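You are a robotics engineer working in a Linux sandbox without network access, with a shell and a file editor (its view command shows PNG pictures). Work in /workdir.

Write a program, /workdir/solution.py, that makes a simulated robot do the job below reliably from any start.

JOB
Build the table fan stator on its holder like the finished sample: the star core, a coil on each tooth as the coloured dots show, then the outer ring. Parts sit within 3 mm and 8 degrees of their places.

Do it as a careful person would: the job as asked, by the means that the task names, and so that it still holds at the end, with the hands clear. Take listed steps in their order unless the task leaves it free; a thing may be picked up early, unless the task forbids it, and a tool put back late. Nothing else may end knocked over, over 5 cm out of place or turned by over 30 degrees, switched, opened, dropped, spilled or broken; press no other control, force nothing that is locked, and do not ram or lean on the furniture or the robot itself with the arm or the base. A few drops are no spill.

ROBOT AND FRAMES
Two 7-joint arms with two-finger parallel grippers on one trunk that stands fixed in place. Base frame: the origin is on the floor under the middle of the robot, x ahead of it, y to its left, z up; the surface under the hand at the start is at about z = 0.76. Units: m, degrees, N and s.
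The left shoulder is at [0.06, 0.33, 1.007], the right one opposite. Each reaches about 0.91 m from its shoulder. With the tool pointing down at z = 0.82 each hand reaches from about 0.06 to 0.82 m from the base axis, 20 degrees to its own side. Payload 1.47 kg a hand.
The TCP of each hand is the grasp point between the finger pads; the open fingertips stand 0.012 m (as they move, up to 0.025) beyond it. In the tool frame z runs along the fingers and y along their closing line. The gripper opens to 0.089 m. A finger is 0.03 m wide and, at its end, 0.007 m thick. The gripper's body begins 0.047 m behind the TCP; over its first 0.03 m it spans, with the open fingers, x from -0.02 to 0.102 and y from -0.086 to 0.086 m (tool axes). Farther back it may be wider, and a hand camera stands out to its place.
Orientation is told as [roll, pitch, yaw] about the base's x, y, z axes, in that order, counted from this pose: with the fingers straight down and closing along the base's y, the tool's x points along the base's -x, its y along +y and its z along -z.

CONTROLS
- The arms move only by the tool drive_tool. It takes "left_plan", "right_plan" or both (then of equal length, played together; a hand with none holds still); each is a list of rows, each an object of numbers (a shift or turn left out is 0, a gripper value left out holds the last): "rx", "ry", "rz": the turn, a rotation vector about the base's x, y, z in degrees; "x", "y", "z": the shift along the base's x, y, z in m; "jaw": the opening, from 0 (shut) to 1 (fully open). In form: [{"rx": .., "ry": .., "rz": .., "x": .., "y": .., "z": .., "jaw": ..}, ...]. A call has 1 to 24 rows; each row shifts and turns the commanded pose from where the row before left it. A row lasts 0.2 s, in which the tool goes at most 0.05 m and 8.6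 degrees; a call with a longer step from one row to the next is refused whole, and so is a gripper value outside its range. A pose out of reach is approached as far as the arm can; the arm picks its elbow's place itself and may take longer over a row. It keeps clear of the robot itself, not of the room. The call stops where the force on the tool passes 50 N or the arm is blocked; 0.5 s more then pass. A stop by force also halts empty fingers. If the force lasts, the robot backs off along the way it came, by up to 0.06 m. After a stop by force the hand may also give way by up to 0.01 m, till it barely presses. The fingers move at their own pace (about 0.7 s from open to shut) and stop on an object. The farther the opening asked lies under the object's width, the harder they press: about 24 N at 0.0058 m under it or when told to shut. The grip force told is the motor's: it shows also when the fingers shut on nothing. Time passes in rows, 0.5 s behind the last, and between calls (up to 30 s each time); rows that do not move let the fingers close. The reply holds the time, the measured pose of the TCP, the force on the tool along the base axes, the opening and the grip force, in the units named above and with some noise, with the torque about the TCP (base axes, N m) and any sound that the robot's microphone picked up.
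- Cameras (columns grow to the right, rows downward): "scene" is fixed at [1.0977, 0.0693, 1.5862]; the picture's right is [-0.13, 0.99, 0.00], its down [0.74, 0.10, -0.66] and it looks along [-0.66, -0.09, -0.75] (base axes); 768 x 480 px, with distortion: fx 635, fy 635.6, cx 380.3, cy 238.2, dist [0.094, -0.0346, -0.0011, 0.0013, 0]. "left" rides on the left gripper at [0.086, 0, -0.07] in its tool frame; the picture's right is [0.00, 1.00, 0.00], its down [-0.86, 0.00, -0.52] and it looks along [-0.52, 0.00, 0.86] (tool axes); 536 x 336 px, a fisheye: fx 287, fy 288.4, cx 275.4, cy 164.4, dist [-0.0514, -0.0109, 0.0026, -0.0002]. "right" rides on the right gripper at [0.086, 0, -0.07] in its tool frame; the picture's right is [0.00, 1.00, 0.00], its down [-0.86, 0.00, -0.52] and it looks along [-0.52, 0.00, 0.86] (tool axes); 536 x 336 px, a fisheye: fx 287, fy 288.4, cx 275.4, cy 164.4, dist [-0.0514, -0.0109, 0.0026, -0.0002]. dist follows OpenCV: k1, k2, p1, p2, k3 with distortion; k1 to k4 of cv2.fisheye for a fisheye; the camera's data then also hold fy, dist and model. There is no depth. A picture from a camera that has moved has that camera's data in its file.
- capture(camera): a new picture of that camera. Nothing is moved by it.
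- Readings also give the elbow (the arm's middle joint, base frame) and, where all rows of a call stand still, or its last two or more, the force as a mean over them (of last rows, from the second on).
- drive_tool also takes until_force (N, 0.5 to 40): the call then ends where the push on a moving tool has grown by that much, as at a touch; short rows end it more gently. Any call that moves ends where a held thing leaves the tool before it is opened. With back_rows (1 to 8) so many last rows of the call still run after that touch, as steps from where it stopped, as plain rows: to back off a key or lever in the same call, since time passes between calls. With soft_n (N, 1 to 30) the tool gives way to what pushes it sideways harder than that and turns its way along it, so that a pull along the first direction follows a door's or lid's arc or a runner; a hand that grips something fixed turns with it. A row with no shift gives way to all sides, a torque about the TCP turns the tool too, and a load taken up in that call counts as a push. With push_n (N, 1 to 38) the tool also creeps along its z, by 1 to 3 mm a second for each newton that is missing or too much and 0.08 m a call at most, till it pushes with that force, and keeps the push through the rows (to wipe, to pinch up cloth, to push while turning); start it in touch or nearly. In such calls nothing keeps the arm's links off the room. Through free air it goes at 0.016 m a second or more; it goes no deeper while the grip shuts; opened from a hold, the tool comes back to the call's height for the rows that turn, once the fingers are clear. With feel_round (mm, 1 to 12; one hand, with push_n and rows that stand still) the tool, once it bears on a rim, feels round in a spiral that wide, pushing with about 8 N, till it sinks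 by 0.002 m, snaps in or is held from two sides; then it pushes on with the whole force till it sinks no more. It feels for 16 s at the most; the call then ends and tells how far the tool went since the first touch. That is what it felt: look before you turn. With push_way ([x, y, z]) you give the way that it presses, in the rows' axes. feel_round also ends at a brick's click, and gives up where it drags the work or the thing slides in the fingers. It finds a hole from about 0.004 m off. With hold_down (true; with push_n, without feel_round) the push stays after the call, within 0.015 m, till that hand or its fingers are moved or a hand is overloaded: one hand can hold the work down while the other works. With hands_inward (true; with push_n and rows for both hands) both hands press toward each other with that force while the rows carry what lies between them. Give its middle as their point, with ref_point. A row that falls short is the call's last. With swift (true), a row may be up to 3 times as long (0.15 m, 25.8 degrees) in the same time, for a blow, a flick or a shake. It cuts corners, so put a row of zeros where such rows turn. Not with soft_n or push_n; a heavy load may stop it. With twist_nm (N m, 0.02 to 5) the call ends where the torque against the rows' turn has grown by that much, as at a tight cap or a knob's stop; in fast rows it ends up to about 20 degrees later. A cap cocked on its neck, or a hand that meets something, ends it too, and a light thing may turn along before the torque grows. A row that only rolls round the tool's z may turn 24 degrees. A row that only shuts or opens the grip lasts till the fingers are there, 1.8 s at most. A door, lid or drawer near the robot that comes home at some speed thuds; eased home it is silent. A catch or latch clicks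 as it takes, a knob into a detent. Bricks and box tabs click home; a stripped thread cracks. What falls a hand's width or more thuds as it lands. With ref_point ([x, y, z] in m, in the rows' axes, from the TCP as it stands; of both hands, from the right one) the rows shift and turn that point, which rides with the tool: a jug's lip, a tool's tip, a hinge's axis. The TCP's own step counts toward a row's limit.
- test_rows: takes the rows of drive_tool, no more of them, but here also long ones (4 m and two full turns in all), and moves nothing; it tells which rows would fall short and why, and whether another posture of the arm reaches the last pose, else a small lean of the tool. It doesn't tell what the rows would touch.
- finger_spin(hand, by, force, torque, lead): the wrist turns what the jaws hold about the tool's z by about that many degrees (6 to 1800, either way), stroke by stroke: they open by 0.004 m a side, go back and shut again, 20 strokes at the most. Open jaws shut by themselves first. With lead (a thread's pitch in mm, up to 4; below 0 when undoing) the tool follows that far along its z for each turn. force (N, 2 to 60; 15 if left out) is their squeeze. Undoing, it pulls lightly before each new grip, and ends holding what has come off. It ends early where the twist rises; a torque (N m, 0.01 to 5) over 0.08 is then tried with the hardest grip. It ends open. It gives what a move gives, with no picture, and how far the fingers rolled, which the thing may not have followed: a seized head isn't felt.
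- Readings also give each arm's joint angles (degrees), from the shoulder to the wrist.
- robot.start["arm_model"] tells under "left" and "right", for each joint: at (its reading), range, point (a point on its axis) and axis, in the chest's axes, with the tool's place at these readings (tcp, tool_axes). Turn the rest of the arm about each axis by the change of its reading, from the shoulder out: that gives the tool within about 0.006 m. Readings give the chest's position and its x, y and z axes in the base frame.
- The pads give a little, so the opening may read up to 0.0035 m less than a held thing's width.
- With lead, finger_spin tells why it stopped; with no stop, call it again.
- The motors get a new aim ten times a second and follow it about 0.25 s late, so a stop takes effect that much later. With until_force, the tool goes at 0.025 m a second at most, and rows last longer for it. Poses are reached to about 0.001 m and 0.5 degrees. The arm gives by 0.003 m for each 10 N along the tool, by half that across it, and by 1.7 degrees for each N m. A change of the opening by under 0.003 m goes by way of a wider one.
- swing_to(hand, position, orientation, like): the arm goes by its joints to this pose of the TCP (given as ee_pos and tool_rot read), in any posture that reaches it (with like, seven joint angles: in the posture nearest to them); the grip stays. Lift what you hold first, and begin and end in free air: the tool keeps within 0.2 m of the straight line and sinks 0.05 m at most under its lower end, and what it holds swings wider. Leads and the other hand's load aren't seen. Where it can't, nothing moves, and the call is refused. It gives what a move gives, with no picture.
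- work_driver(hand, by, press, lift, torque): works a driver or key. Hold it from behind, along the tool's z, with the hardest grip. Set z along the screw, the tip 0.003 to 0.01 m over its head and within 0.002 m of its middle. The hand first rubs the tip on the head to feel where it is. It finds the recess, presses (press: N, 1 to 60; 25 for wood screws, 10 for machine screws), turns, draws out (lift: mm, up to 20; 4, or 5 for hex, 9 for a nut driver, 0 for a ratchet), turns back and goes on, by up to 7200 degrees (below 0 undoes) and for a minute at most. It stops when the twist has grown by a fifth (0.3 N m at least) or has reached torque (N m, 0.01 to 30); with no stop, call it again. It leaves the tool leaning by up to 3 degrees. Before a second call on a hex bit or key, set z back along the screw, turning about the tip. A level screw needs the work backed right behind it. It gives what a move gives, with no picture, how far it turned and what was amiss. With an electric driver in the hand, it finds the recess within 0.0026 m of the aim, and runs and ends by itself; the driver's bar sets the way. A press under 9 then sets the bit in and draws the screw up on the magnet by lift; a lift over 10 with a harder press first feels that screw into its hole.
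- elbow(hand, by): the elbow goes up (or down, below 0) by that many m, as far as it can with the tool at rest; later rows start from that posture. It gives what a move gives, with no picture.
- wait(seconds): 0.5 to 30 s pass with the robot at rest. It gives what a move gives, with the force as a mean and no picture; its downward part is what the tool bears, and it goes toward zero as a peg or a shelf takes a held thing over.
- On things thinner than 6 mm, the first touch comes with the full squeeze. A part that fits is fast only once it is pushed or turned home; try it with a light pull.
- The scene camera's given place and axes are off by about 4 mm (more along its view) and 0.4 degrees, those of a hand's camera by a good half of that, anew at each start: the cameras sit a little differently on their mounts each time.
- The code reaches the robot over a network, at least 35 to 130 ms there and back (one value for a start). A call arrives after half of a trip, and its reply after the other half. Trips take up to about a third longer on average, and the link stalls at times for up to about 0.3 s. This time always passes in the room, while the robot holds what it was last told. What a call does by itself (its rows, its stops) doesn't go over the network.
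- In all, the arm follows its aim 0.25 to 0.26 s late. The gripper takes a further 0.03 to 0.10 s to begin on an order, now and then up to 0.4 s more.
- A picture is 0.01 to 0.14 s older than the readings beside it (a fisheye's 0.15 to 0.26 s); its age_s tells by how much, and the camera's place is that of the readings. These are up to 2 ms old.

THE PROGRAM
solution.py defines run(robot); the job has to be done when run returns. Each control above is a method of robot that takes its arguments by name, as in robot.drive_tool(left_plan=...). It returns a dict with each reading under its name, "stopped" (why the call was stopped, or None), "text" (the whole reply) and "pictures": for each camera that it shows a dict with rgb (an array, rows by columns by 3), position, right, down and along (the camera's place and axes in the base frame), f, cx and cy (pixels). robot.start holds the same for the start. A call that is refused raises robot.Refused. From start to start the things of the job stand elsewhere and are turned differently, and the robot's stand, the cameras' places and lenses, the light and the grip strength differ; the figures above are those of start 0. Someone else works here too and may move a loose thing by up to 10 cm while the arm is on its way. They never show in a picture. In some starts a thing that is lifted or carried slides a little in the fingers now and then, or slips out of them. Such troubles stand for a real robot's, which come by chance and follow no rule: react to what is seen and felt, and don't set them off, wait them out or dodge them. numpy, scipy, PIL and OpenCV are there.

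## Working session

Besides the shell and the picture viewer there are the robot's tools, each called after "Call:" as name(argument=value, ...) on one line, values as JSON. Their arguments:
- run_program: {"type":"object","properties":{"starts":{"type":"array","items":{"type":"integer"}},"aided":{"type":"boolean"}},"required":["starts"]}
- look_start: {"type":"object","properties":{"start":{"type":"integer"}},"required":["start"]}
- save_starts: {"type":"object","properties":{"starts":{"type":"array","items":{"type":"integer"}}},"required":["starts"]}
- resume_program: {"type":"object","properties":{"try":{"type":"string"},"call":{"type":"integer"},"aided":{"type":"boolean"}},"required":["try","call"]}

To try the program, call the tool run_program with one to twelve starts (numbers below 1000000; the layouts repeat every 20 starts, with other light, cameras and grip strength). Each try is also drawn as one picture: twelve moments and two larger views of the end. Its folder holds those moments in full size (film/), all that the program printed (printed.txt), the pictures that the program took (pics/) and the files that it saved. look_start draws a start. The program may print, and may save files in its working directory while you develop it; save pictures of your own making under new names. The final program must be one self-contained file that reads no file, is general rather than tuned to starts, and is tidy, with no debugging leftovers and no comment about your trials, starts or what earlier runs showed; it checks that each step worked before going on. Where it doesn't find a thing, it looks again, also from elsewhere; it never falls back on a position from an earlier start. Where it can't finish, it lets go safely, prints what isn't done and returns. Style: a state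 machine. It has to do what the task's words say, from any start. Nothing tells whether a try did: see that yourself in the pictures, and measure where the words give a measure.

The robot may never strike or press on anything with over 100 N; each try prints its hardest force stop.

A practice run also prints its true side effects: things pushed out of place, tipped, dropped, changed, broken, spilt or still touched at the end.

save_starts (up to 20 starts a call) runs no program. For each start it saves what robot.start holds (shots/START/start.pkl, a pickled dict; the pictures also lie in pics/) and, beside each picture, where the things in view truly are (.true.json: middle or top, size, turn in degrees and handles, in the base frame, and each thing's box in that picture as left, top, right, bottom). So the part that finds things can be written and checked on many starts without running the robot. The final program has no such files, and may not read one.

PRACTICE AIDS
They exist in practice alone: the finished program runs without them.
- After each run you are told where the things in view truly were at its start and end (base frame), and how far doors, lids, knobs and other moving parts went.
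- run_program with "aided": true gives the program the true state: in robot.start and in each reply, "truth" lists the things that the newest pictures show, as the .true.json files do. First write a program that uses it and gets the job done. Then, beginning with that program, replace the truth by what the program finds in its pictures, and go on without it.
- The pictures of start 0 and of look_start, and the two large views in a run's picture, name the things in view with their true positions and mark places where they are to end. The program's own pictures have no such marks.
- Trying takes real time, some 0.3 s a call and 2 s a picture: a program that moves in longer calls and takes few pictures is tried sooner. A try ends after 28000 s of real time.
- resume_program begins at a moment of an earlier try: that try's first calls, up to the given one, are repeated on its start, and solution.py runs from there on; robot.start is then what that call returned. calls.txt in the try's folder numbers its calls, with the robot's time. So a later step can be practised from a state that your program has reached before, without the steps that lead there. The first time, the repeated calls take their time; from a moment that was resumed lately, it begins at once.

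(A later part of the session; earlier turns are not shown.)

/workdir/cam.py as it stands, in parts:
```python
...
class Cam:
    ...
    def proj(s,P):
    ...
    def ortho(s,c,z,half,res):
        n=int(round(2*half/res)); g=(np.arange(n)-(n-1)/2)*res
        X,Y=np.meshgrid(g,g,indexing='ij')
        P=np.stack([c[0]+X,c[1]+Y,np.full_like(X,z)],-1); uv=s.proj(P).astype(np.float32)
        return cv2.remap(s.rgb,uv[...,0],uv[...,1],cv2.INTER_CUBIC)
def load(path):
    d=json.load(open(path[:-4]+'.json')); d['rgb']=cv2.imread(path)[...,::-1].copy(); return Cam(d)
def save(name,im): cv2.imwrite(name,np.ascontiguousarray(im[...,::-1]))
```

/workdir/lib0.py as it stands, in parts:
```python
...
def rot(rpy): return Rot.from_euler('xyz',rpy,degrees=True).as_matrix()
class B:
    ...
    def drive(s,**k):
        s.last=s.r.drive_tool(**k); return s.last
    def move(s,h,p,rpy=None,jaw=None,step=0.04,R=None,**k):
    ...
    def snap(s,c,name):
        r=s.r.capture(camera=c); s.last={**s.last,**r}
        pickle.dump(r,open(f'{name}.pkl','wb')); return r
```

Call:
run_program(starts=[0], aided=true)

```text
start 0: the program ran to its end; ended at 51 s after 47 calls; force stops 0; side effects: none; picture: runs/003_start0/film.png
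truly, at the start (base frame, m): star core middle [0.603, 0.159, 0.77], turned -83.0 degrees; blue coil middle [0.662, 0.071, 0.776], turned -160.0 degrees; blue coil middle [0.557, -0.115, 0.776], turned 178.0 degrees; blue coil middle [0.502, 0.166, 0.776], turned 36.0 degrees; blue coil middle [0.511, 0.309, 0.776], turned -23.0 degrees; yellow coil middle [0.472, -0.083, 0.776], turned -148.0 degrees; yellow coil middle [0.653, -0.081, 0.776], turned 52.0 degrees; yellow coil middle [0.587, -0.198, 0.776], turned -159.0 degrees; yellow coil middle [0.641, -0.187, 0.776], turned -7.0 degrees; outer ring middle [0.594, -0.308, 0.77], turned -101.0 degrees; finished sample stator middle [0.615, 0.322, 0.79], turned -90.0 degrees; oil can middle [0.755, -0.29, 0.853], turned 110.0 degrees
truly, at the end (base frame, m): star core middle [0.603, 0.159, 0.77], turned -83.0 degrees; blue coil middle [0.662, 0.071, 0.776], turned -160.0 degrees; blue coil middle [0.557, -0.115, 0.776], turned 178.0 degrees; blue coil middle [0.502, 0.166, 0.776], turned 36.0 degrees; blue coil middle [0.511, 0.309, 0.776], turned -23.0 degrees; yellow coil middle [0.472, -0.083, 0.776], turned -148.0 degrees; yellow coil middle [0.653, -0.081, 0.776], turned 52.0 degrees; yellow coil middle [0.587, -0.198, 0.776], turned -159.0 degrees; yellow coil middle [0.641, -0.187, 0.776], turned -7.0 degrees; outer ring middle [0.594, -0.308, 0.77], turned -101.0 degrees; oil can middle [0.755, -0.29, 0.853], turned 110.0 degrees; finished sample stator middle [0.615, 0.322, 0.79], turned -90.0 degrees; rewound fan stator middle [0.9, -0.15, 0.837], turned 160.0 degrees; rewound fan bottom cover middle [0.9, -0.15, 0.778], turned 160.0 degrees
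move right [ 0.4  -0.35  1.05] None -> [0.3983, -0.3501, 1.051] [0.1, 0.0, 0.1] [0.3, -0.7, -0.9] 0.0889 None [] 1.6
move left [0.545 0.004 0.924] None -> [0.5439, 0.0043, 0.9242] [0.1, 0.1, 0.0] [-0.9, 0.8, 0.2] 0.0889 None [] 3.5
taken
move left [0.5605 0.004  0.8983] None -> [0.5622, 0.0049, 0.898] [0.0, 0.1, 0.0] [0.1, -0.8, 0.5] 0.0889 None [] 5.7
move left [0.5685 0.0235 0.8983] None -> [0.568, 0.0217, 0.8994] [0.0, -0.3, -45.2] [0.2, 0.0, 0.3] 0.0889 None [] 9.4
move left [0.588  0.0315 0.8983] None -> [0.5749, 0.0245, 0.8983] [-0.3, 0.0, -63.0] [-1.1, -1.2, -0.7] 0.0889 None [] 11.8
move left [ 0.5685 -0.0155  0.8983] None -> [0.5698, -0.014, 0.8981] [0.3, 0.0, 45.2] [-1.0, 0.7, -0.2] 0.0889 None [] 16.9
move left [0.6162 0.004  0.869 ] None -> [0.6053, 0.0003, 0.8755] [1.5, 20.3, 9.3] [-0.4, 0.3, -0.2] 0.0889 None [] 19.9
move left [0.4716 0.004  0.9035] None -> [0.4714, 0.0048, 0.9044] [0.1, -25.2, 0.2] [-0.7, -0.2, -0.7] 0.0889 None [] 23.2
move left [0.6312 0.159  0.869 ] None -> [0.6325, 0.1587, 0.8685] [0.1, 25.0, -0.1] [-0.8, 0.3, 0.6] 0.0889 None [] 27.0
move left [0.5806 0.159  0.8898] None -> [0.5805, 0.158, 0.8904] [-0.2, 0.2, 0.0] [-0.4, 0.3, 0.0] 0.0889 None [] 29.4
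move left [0.6432 0.322  0.889 ] None -> [0.6417, 0.3209, 0.8887] [-0.4, 25.1, -0.4] [0.4, -0.3, -0.4] 0.0889 None [] 32.2
move left [0.5926 0.322  0.9098] None -> [0.593, 0.322, 0.9098] [0.4, -0.3, 0.5] [0.0, -0.4, -0.5] 0.0889 None [] 34.7
move left [0.4902 0.1574 0.8769] None -> [0.4909, 0.158, 0.8756] [0.0, -0.1, 36.1] [1.0, 1.2, 0.2] 0.0889 None [] 37.5
move left [0.4934 0.1778 0.8769] None -> [0.4922, 0.179, 0.8781] [-0.3, -0.1, -54.3] [0.2, -0.1, 0.0] 0.0889 None [] 41.4
move left [0.4  0.3  1.05] [0, 0, 0] -> [0.4008, 0.2975, 1.0505] [0.1, 0.2, 0.0] [1.3, -0.2, -0.9] 0.0889 None [] 44.6
move right [ 0.6222 -0.308   0.869 ] None -> [0.6231, -0.3096, 0.8673] [0.3, 25.0, 0.2] [-0.2, -0.3, -0.6] 0.0889 None [] 46.8
move right [ 0.5716 -0.308   0.8898] None -> [0.5714, -0.3078, 0.8894] [-0.4, -0.1, -0.1] [1.0, 0.2, 0.8] 0.0889 None [] 49.5
```

```bash
cd /workdir; ls runs/003_start0 runs/003_start0/*/; cat runs/003_start0/calls.txt | head -20; cat >> cam.py <<'E'
import pickle
def lp(path,c=None):
    r=pickle.load(open(path,'rb')); P=r['pictures']; return Cam(P[c] if c else list(P.values())[0])
E
python3 -c "
from cam import *
r=pickle.load(open('runs/003_start0/h0.pkl','rb')); print({k:v for k,v in r.items() if k!='pictures'})
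d='runs/003_start0/'
for nm,l in (('a',['h1','h2','h4','h5','h6','h0']),('b',['c0','c1','s0','s1','g0','g1']),('c',['k0','k1'])):
  ims=[cv2.resize(lp(d+n+'.pkl').rgb[10:320,95:455],None,fx=2,fy=2,interpolation=cv2.INTER_CUBIC) for n in l]
  save(f'v/{nm}.png',np.vstack([np.hstack(ims[2*j:2*j+2]) for j in range(len(l)//2)]))
"
```

```text
runs/003_start0:
c0.pkl
c1.pkl
calls.txt
film
film.png
g0.pkl
g1.pkl
h0.pkl
h1.pkl
h2.pkl
h3.pkl
h4.pkl
h5.pkl
h6.pkl
k0.pkl
k1.pkl
pics
printed.txt
s0.pkl
s1.pkl
solution.py

runs/003_start0/film/:
00_0s.png
01_6s.png
02_12s.png
03_12s.png
04_17s.png
05_23s.png
06_29s.png
07_35s.png
08_41s.png
09_41s.png
10_47s.png
11_51s.png

runs/003_start0/pics/:
000_left.json
000_left.png
000_right.json
000_right.png
000_scene.json
000_scene.png
004_left.json
004_left.png
008_left.json
008_left.png
011_left.json
011_left.png
015_left.json
015_left.png
019_left.json
019_left.png
022_left.json
022_left.png
026_left.json
026_left.png
029_left.json
029_left.png
033_left.json
033_left.png
036_left.json
036_left.png
040_left.json
040_left.png
043_left.json
043_left.png
047_left.json
047_left.png
052_right.json
052_right.png
055_right.json
055_right.png
1 1.6 s drive_tool
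2 3.5 s drive_tool
3 4.6 s wait
4 4.7 s capture
5 5.7 s drive_tool
6 6.8 s wait
7 6.8 s capture
8 9.4 s drive_tool
9 10.5 s wait
10 10.6 s capture
11 11.8 s drive_tool
12 12.8 s wait
13 12.9 s capture
14 16.9 s drive_tool
15 17.9 s wait
16 18.0 s capture
17 19.9 s drive_tool
18 21.0 s wait
19 21.1 s capture
20 23.2 s drive_tool
{'stopped': None, 'text': 'taken', 'taken': '', 'truth': [{'name': 'star core', 'centre': [0.603, 0.159, 0.77], 'size': [0.104, 0.104, 0.02], 'yaw': -83.0, 'tilt': 0, 'foot_top_z': [0.76, 0.78]}, {'name': 'blue coil', 'centre': [0.662, 0.071, 0.776], 'size': [0.016, 0.023, 0.033], 'yaw': -160.0, 'tilt': 0, 'foot_top_z': [0.76, 0.793]}, {'name': 'blue coil', 'centre': [0.557, -0.115, 0.776], 'size': [0.016, 0.023, 0.033], 'yaw': 178.0, 'tilt': 0, 'foot_top_z': [0.76, 0.793]}, {'name': 'blue coil', 'centre': [0.502, 0.166, 0.776], 'size': [0.016, 0.023, 0.033], 'yaw': 36.0, 'tilt': 0, 'foot_top_z': [0.76, 0.793]}, {'name': 'blue coil', 'centre': [0.511, 0.309, 0.776], 'size': [0.016, 0.023, 0.033], 'yaw': -23.0, 'tilt': 0, 'foot_top_z': [0.76, 0.793]}, {'name': 'yellow coil', 'centre': [0.472, -0.083, 0.776], 'size': [0.016, 0.023, 0.033], 'yaw': -148.0, 'tilt': 0, 'foot_top_z': [0.76, 0.793]}, {'name': 'yellow coil', 'centre': [0.653, -0.081, 0.776], 'size': [0.016, 0.023, 0.033], 'yaw': 52.0, 'tilt': 0, 'foot_top_z': [0.76, 0.793]}, {'name': 'yellow coil', 'centre': [0.587, -0.198, 0.776], 'size': [0.016, 0.023, 0.033], 'yaw': -159.0, 'tilt': 0, 'foot_top_z': [0.76, 0.793]}, {'name': 'yellow coil', 'centre': [0.641, -0.187, 0.776], 'size': [0.016, 0.023, 0.033], 'yaw': -7.0, 'tilt': 0, 'foot_top_z': [0.76, 0.793]}, {'name': 'outer ring', 'centre': [0.594, -0.308, 0.77], 'size': [0.121, 0.121, 0.02], 'yaw': -101.0, 'tilt': 0, 'foot_top_z': [0.76, 0.78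]}, {'name': 'plastic tub', 'centre': [0.85, 0.09, 0.803], 'size': [0.108, 0.105, 0.087], 'yaw': 90.0, 'tilt': 0, 'foot_top_z': [0.76, 0.847]}, {'name': 'finished sample stator', 'centre': [0.615, 0.322, 0.79], 'size': [0.122, 0.122, 0.033], 'yaw': -90.0, 'tilt': 0, 'foot_top_z': [0.774, 0.807]}, {'name': 'oil can', 'centre': [0.755, -0.29, 0.853], 'size': [0.186, 0.078, 0.186], 'yaw': 110.0, 'tilt': 0, 'foot_top_z': [0.76, 0.946], 'handles': [[0.724, -0.204, 0.819]]}, {'name': 'rewound fan stator', 'centre': [0.9, -0.15, 0.837], 'size': [0.135, 0.135, 0.145], 'yaw': 160.0, 'tilt': 0, 'foot_top_z': [0.765, 0.91]}, {'name': 'rewound fan bottom cover', 'centre': [0.9, -0.15, 0.778], 'size': [0.2, 0.2, 0.036], 'yaw': 160.0, 'tilt': 0, 'foot_top_z': [0.76, 0.796]}, {'name': 'parts tray', 'centre': [0.8, 0.3, 0.772], 'size': [0.22, 0.15, 0.025], 'yaw': 90.0, 'tilt': 0, 'foot_top_z': [0.76, 0.785]}]}
```

View /workdir/v/a.png

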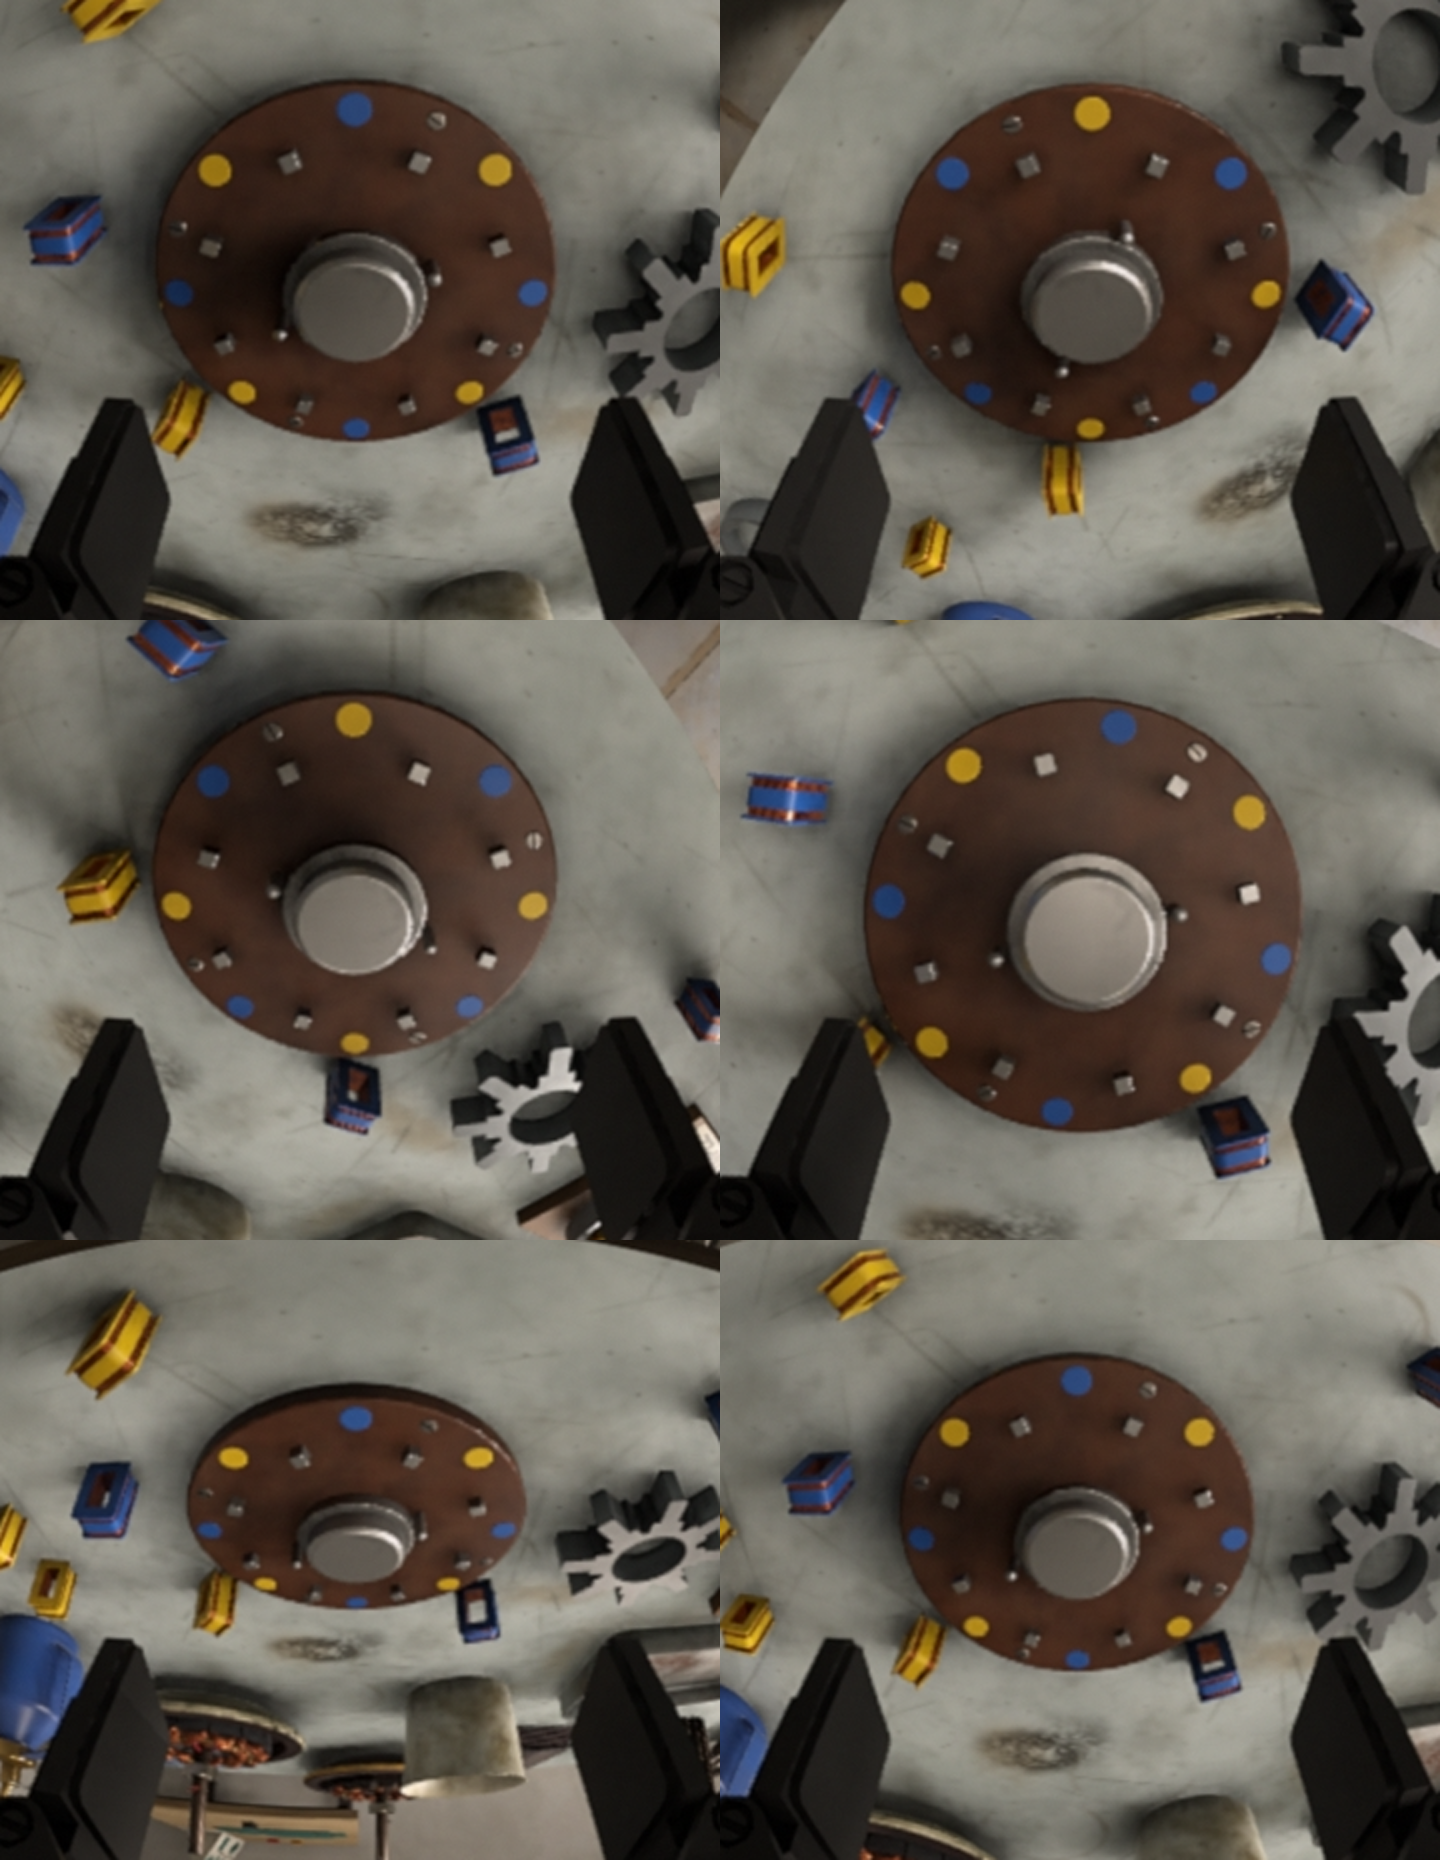

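View /workdir/v/b.png

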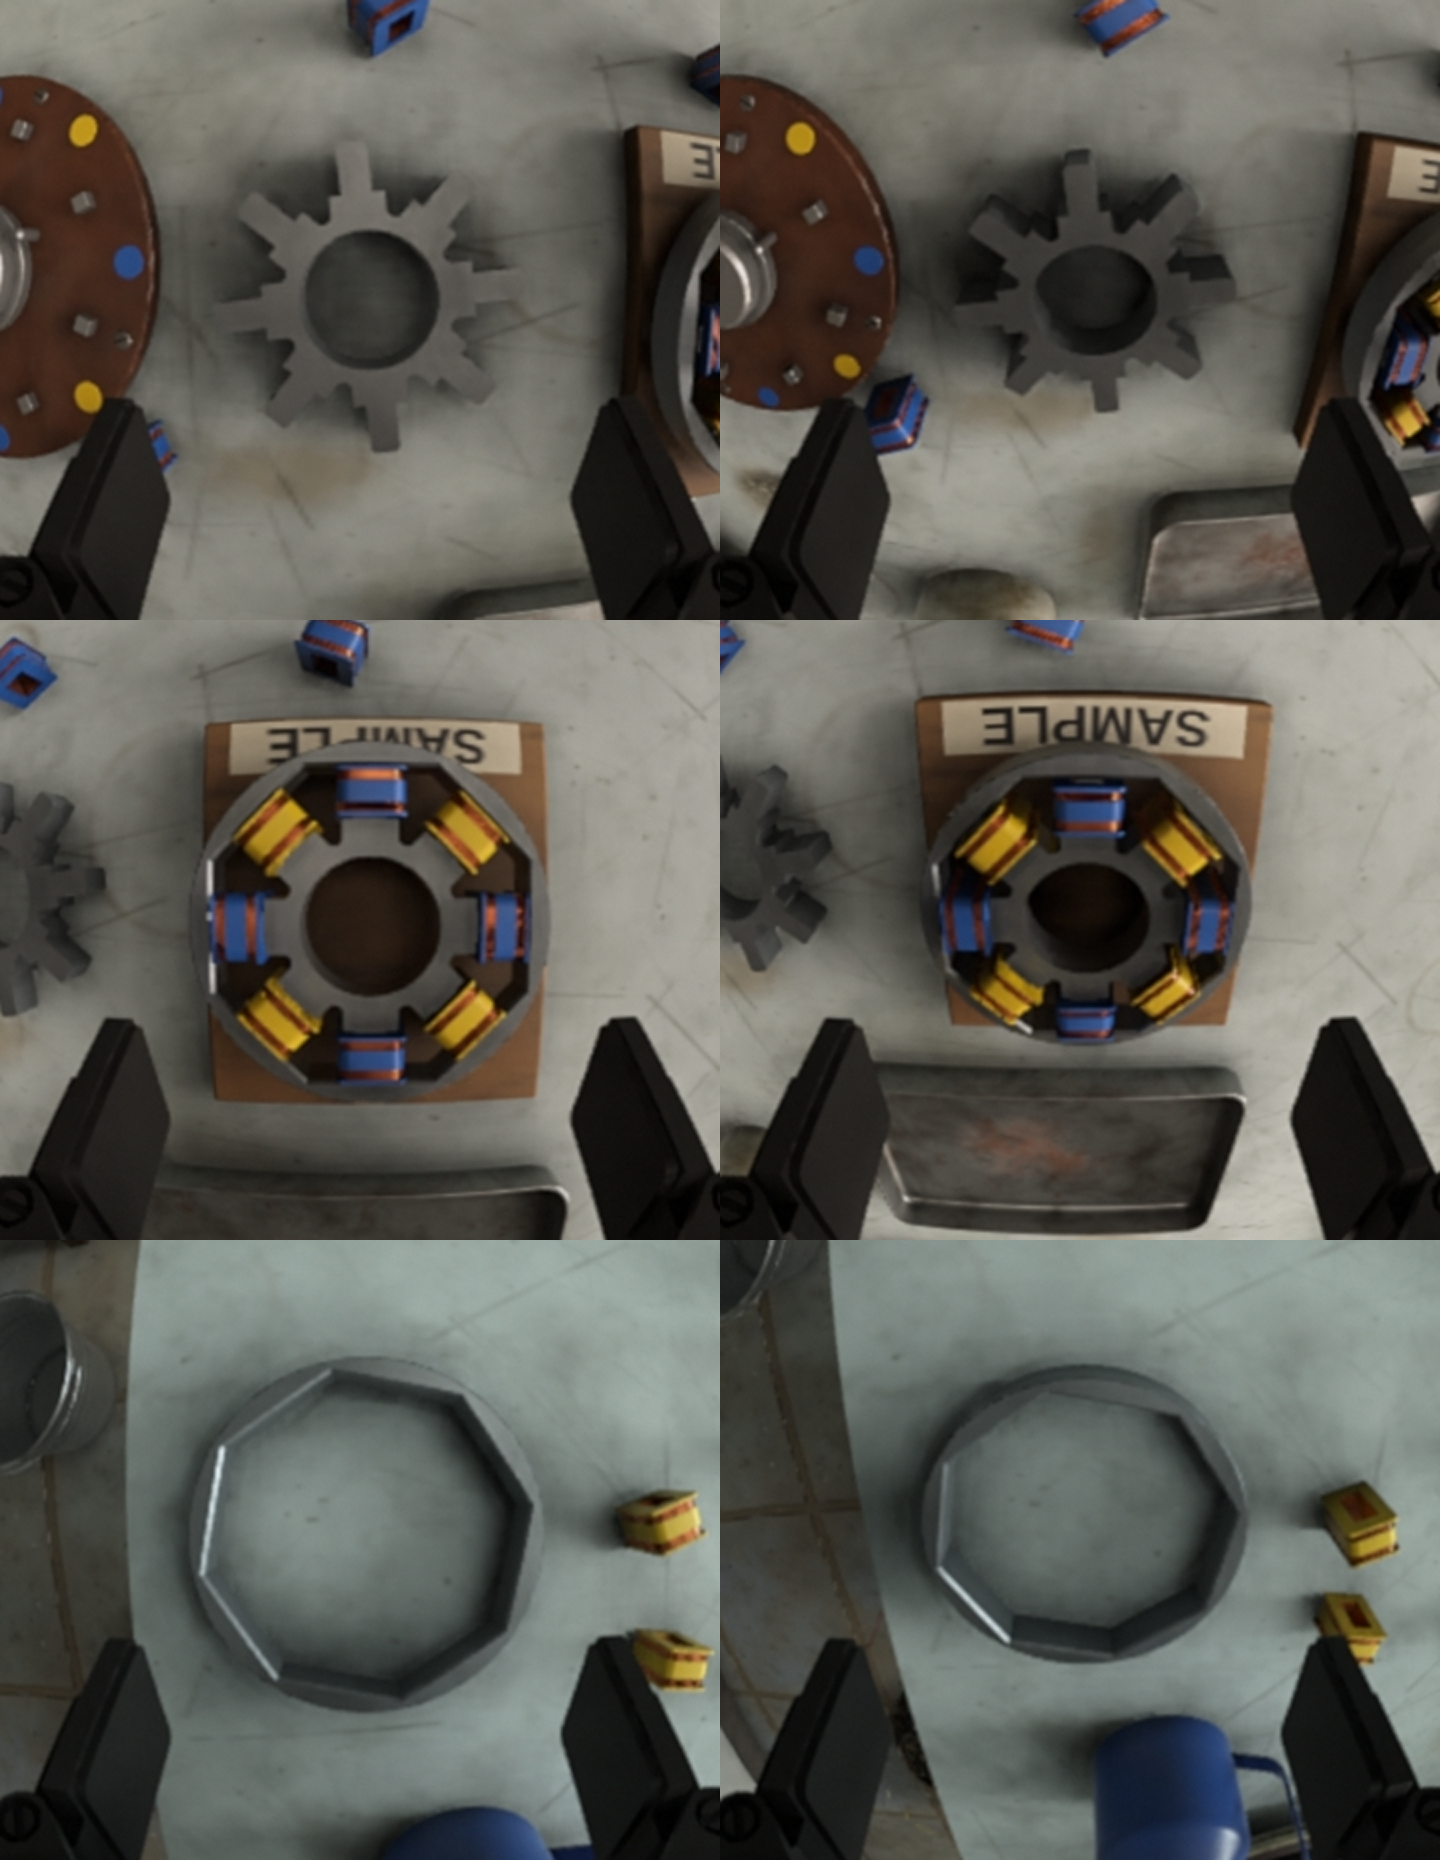

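View /workdir/v/c.png

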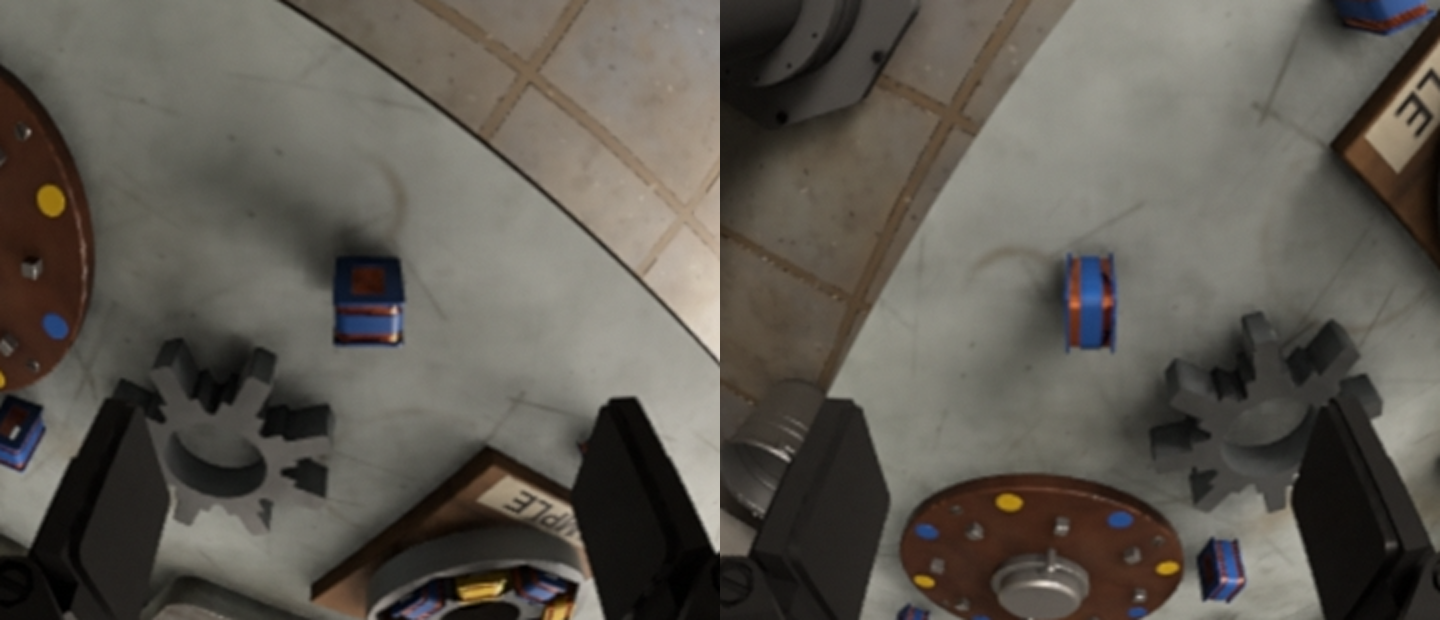

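```bash
cd /workdir; cat > m1.py <<'E'
from cam import *
from scipy.optimize import least_squares
from scipy.spatial.transform import Rotation as Rot
d='runs/003_start0/'
cams=[lp(d+f'h{i}.pkl') for i in range(7)]
H=np.array([0.587,0.003])
def dots(c,H,z,r=0.072):
    out=[]
    for k in range(8):
        p=H+r*np.array([np.cos(k*np.pi/4),np.sin(k*np.pi/4)])
        for it in range(3):
            o=c.ortho(p,z,0.009,0.0002).astype(float)
            s=(o[...,2]-o[...,0]) if k%2==0 else (o[...,1]-o[...,2])
            lo,hi=np.percentile(s,[25,90]); w=np.clip((s-lo)/(hi-lo)*2-0.5,0,1)
            n=len(w); g=(np.arange(n)-(n-1)/2)*0.0002
            w*=np.hypot(*np.meshgrid(g,g))<0.0085
            p=p+np.array([w.sum(1)@g,w.sum(0)@g])/w.sum()
        out.append((c.proj([*p,z]),np.sqrt(w.sum()/np.pi)*0.0002))
    return out
D=[dots(c,H,0.77) for c in cams]
print(np.round([[x[1]*1000 for x in dd] for dd in D],2))
U=np.array([[x[0] for x in dd] for dd in D])
import copy
def adj(c,x):
    c=copy.copy(c); c.p=c.p+x[:3]@c.R; c.R=Rot.from_rotvec(x[3:6]).as_matrix()@c.R; return c
def res(x,free=True):
    a=x[3]+np.arange(8)*np.pi/4
    P=np.c_[x[0]+x[4]*np.cos(a),x[1]+x[4]*np.sin(a),np.full(8,x[2])]
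    return np.r_[np.concatenate([(adj(c,x[5:]).proj(P)-u).ravel() for c,u in zip(cams,U)])/0.15,x[5:8]/0.003,x[8:11]/0.005]
s=least_squares(res,np.r_[H,0.77,0,0.072,np.zeros(6)],x_scale=0.001)
print(np.round(s.x,5),np.std(s.fun)*0.15, np.sqrt(np.diag(np.linalg.inv(s.jac.T@s.jac))).round(5))
print((s.fun[:-6].reshape(7,8,2)*0.15).mean(1).round(2))
np.save('v/x.npy',s.x)
E
python3 m1.py
```

```text
[[6.   6.16 6.1  6.13 6.06 6.13 5.98 6.13]
 [6.   6.13 6.07 6.1  6.09 6.15 5.98 6.14]
 [6.   6.18 6.09 6.1  6.11 6.16 6.02 6.12]
 [6.04 6.17 6.08 6.1  6.08 6.16 6.03 6.16]
 [5.99 6.17 6.02 6.11 6.02 6.08 6.   6.15]
 [6.07 6.2  6.11 6.09 6.05 6.12 6.07 6.19]
 [5.98 6.16 5.92 6.05 6.11 6.08 5.9  6.11]]
[ 5.8889e-01 -1.6000e-04  7.6857e-01 -1.9000e-04  7.1770e-02 -1.8700e-03
  1.6400e-03  4.8400e-03 -1.8400e-03 -6.0000e-04  2.0000e-05] 0.12326662123527393 [4.00e-05 4.00e-05 1.10e-04 1.73e-03 2.00e-04 1.90e-04 1.50e-04 6.20e-04
 6.80e-04 8.50e-04 1.58e-03]
[[-0.13 -0.22]
 [-0.07  0.09]
 [ 0.09  0.03]
 [-0.07  0.04]
 [-0.09  0.03]
 [ 0.13  0.  ]
 [ 0.14  0.02]]
```

```bash
cd /workdir; cat >> cam.py <<'E'
import copy
from scipy.spatial.transform import Rotation as Rot
def adj(c,x):
    c=copy.copy(c); c.p=c.p+x[:3]@c.R; c.R=Rot.from_rotvec(x[3:6]).as_matrix()@c.R; return c
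def grid(im,res,step=0.005,col=(255,0,255)):
    im=im.copy(); n=len(im); c=(n-1)/2; ov=im.copy()
    for k in range(-40,41):
        u=int(round(c+k*step/res))
        if 0<=u<n:
            cv2.line(ov,(u,0),(u,n),col,1); cv2.line(ov,(0,u),(n,u),col,1)
            if k%2==0: cv2.putText(im,str(int(round(k*step*1000))),(u,12),0,0.4,(255,255,0)); cv2.putText(im,str(int(round(k*step*1000))),(0,u),0,0.4,(255,255,0))
    return cv2.addWeighted(im,0.8,ov,0.2,0)
def gam(im,g=0.7): return (255*(im/255.)**g).astype(np.uint8)
E
python3 -c "
from cam import *
x=np.load('v/x.npy'); d='runs/003_start0/'
L=lambda n: adj(lp(d+n+'.pkl'),x[5:])
r=0.00017
a=L('c0').ortho([0.603,0.159],0.78,0.065,r)
b=L('s0').ortho([0.615,0.322],0.8005,0.065,r)
c=L('s0').ortho([0.615,0.322],0.807,0.065,r)
g=lp(d+'g0.pkl').ortho([0.594,-0.308],0.78,0.065,r)
f=lambda i:grid(gam(i),r)
save('v/a.png',np.vstack([np.hstack([f(a),f(b)]),np.hstack([f(c),f(g)])]))
"
```

```text
(no output)
```

View /workdir/v/a.png

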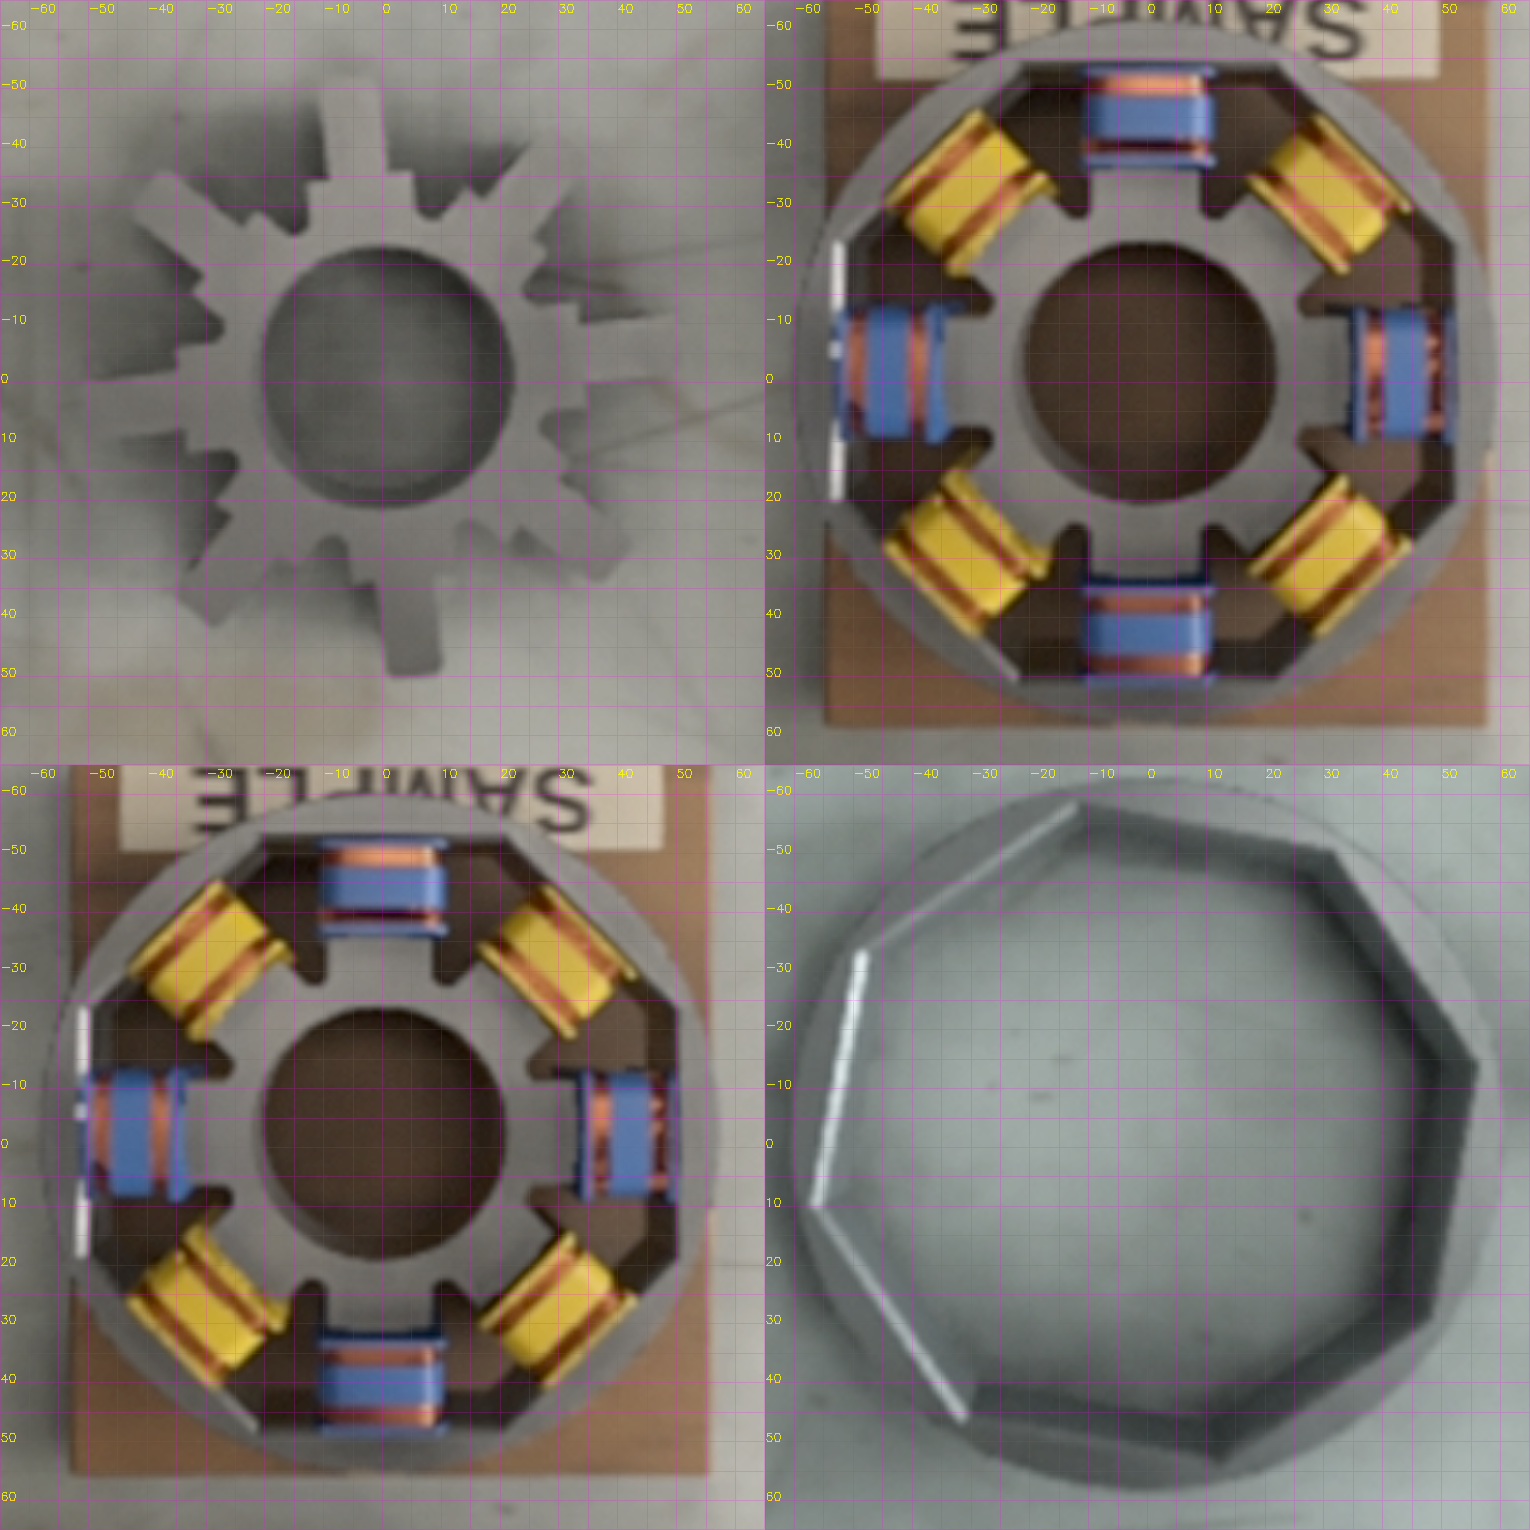

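```bash
cd /workdir; python3 -c "
from cam import *
x=np.load('v/x.npy'); d='runs/003_start0/'
L=lambda n: adj(lp(d+n+'.pkl'),x[5:])
H=x[:2]
def circ(r,z,c=(0,0)):
    a=np.linspace(0,2*np.pi,60); return np.c_[H[0]+c[0]+r*np.cos(a),H[1]+c[1]+r*np.sin(a),a*0+z]
out=[]
for n in ['h5','h1','h6','h2']:
    c=L(n); u=c.proj([*H,0.78]).astype(int); S=7
    im=gam(cv2.resize(c.rgb[u[1]-50:u[1]+50,u[0]-55:u[0]+55],None,fx=S,fy=S,interpolation=cv2.INTER_CUBIC))
    o=np.array([u[0]-55,u[1]-50])
    pa=np.radians(112.5); pc=0.0335*np.array([np.cos(pa),np.sin(pa)])
    for P in [circ(0.027,0.7685),circ(0.027,0.7765),circ(0.0185,0.793),circ(0.0213,0.7765),circ(0.0015,0.7685,pc),circ(0.0015,0.7865,pc),circ(0.0015,0.7865,-pc)]:
        for q in (c.proj(P)-o+0.5)*S-0.5: cv2.circle(im,tuple(q.round().astype(int)),1,(0,255,0),-1)
    out.append(im)
save('v/a.png',np.vstack([np.hstack(out[:2]),np.hstack(out[2:])]))
"
```

```text
(no output)
```

View /workdir/v/a.png

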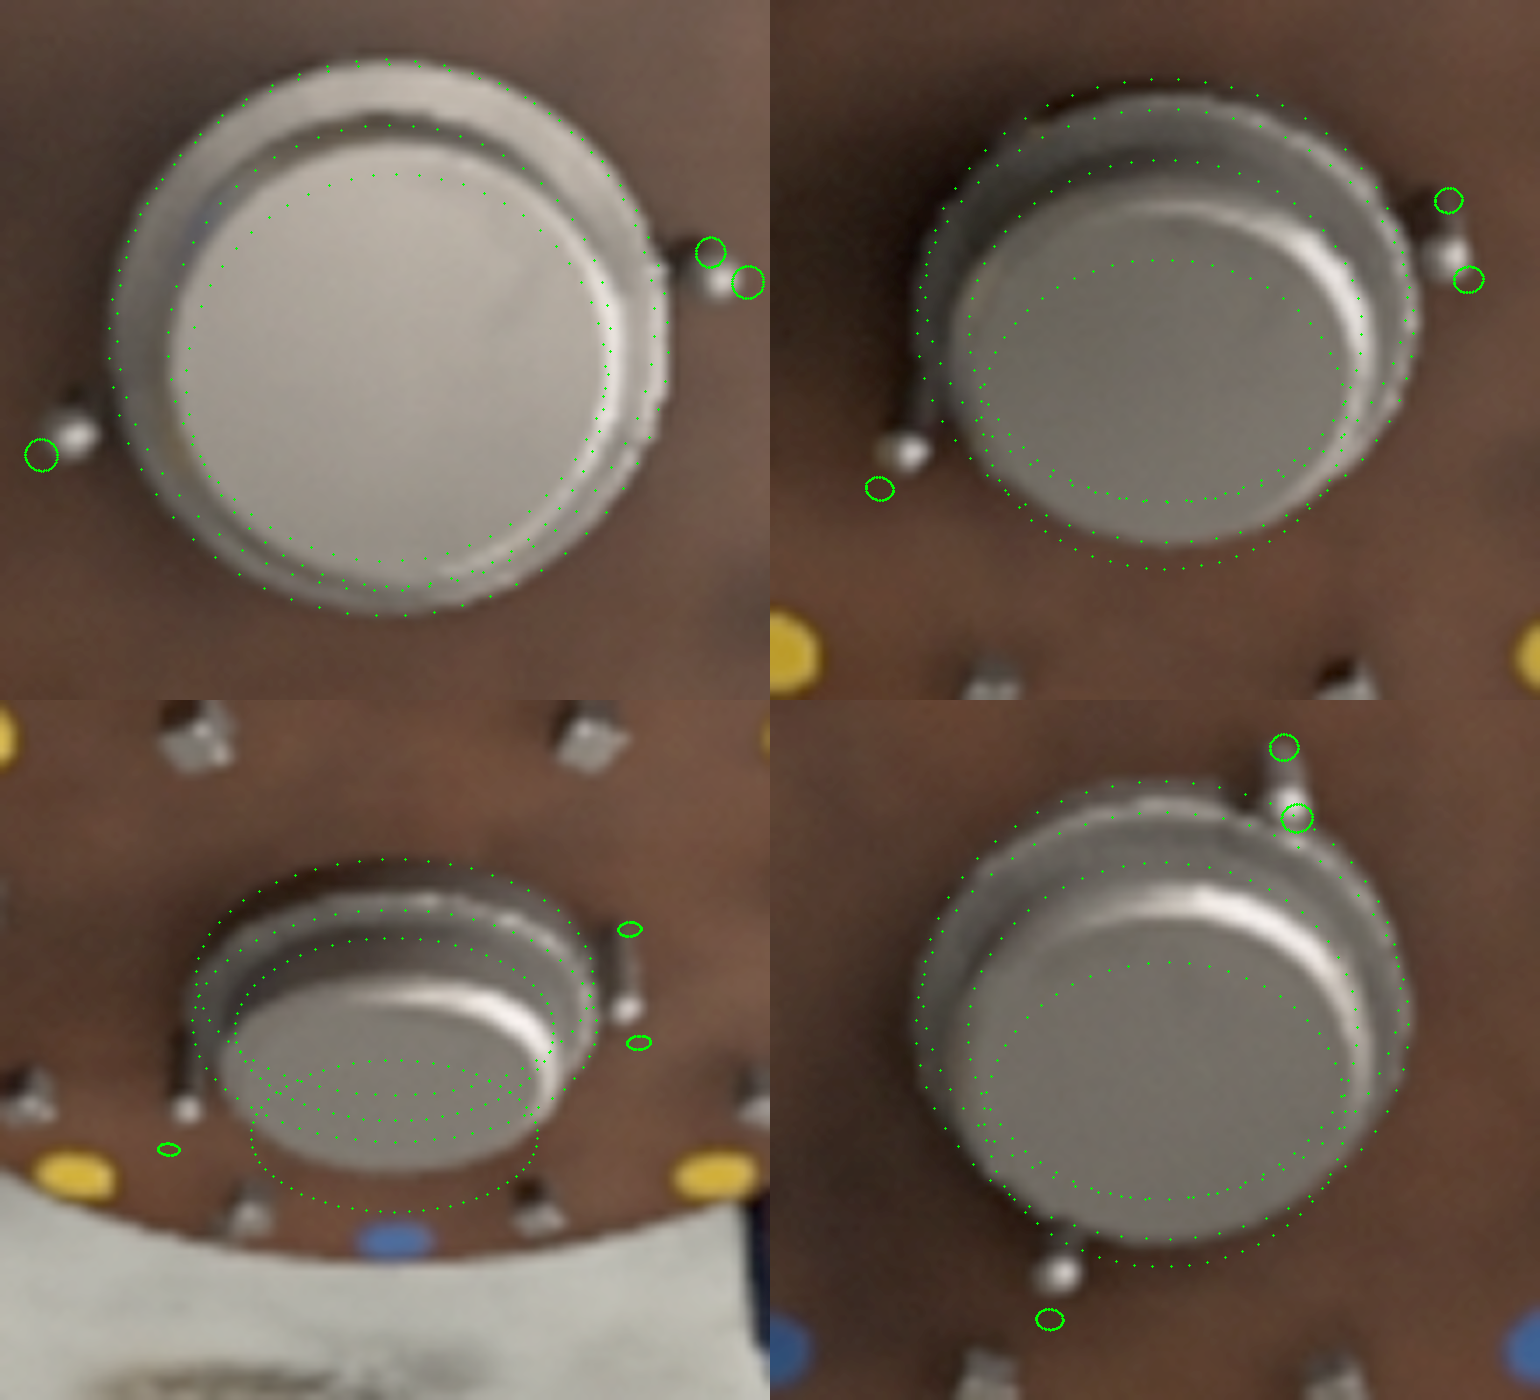

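```bash
cd /workdir; cat lib0.py > solution.py; cat >> solution.py <<'E'
def run(robot):
    b=B(robot); h='left'
    b.move('right',[0.4,-0.35,1.05])
    P=np.array([0.49,0.08,0.81])
    b.move(h,P,[0,0,20]); print(b.last['text'])
    for i in range(3):
        r=robot.wait(seconds=0.5); print('wait',r[h+'_ee_pos'],r[h+'_tool_rot'])
    b.last=r; print(r['text'])
    for i in range(3):
        b.drive(left_plan=[{}]); print('zero',b.last[h+'_ee_pos'],b.last[h+'_tool_rot'])
    for i in range(3): b.move(h,P,[0,0,20])
    for d in [0.0003,0.0003,0.0003,-0.0003,-0.0003,-0.0003,-0.0003,0.001,0.001,-0.001,-0.001]:
        b.drive(left_plan=[dict(x=d,y=d,z=d)]); print('step',d,b.last[h+'_ee_pos'],b.last[h+'_tool_rot'])
    for j in [1,0.8,0.6,0.45,0.35,0.25,0.12,0]:
        b.move(h,[0.49,0.08,0.795],[0,0,20],jaw=j)
        b.drive(left_plan=[dict(jaw=j)])
        b.snap(h,f'j{j}')
        b.drive(left_plan=[dict(z=-0.002)]*15,until_force=3)
        print('touch',j,b.last[h+'_width'],b.last[h+'_ee_pos'],b.last[h+'_wrist_force'],b.last['stopped'],b.last['time_s'])
        if j==1: print(b.last['text'])
        r=robot.wait(seconds=0.5); print('wait',r[h+'_ee_pos'],r[h+'_wrist_force']); b.last=r
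        b.drive(left_plan=[dict(z=0.01)]); print(b.last[h+'_ee_pos'])
    print(robot.test_rows(left_plan=[dict(x=0.3,y=-0.2)]))
    print(robot.test_rows(left_plan=[dict(rz=-90)]))
    print(robot.test_rows(left_plan=[dict(rz=90),dict(rz=90),dict(rz=90),dict(rz=90)]))
    b.move(h,[0.6,0.08,1.15],[0,0,0],jaw=0.35)
    b.move(h,[0.7,0.08,1.2],[0,-40,0],jaw=0.35); b.snap('scene','f0')
    b.move(h,[0.7,0.08,1.2],R=rot([0,-40,0])@rot([0,0,90]),jaw=0.35); b.snap('scene','f1')
E
```

```text
(no output)
```

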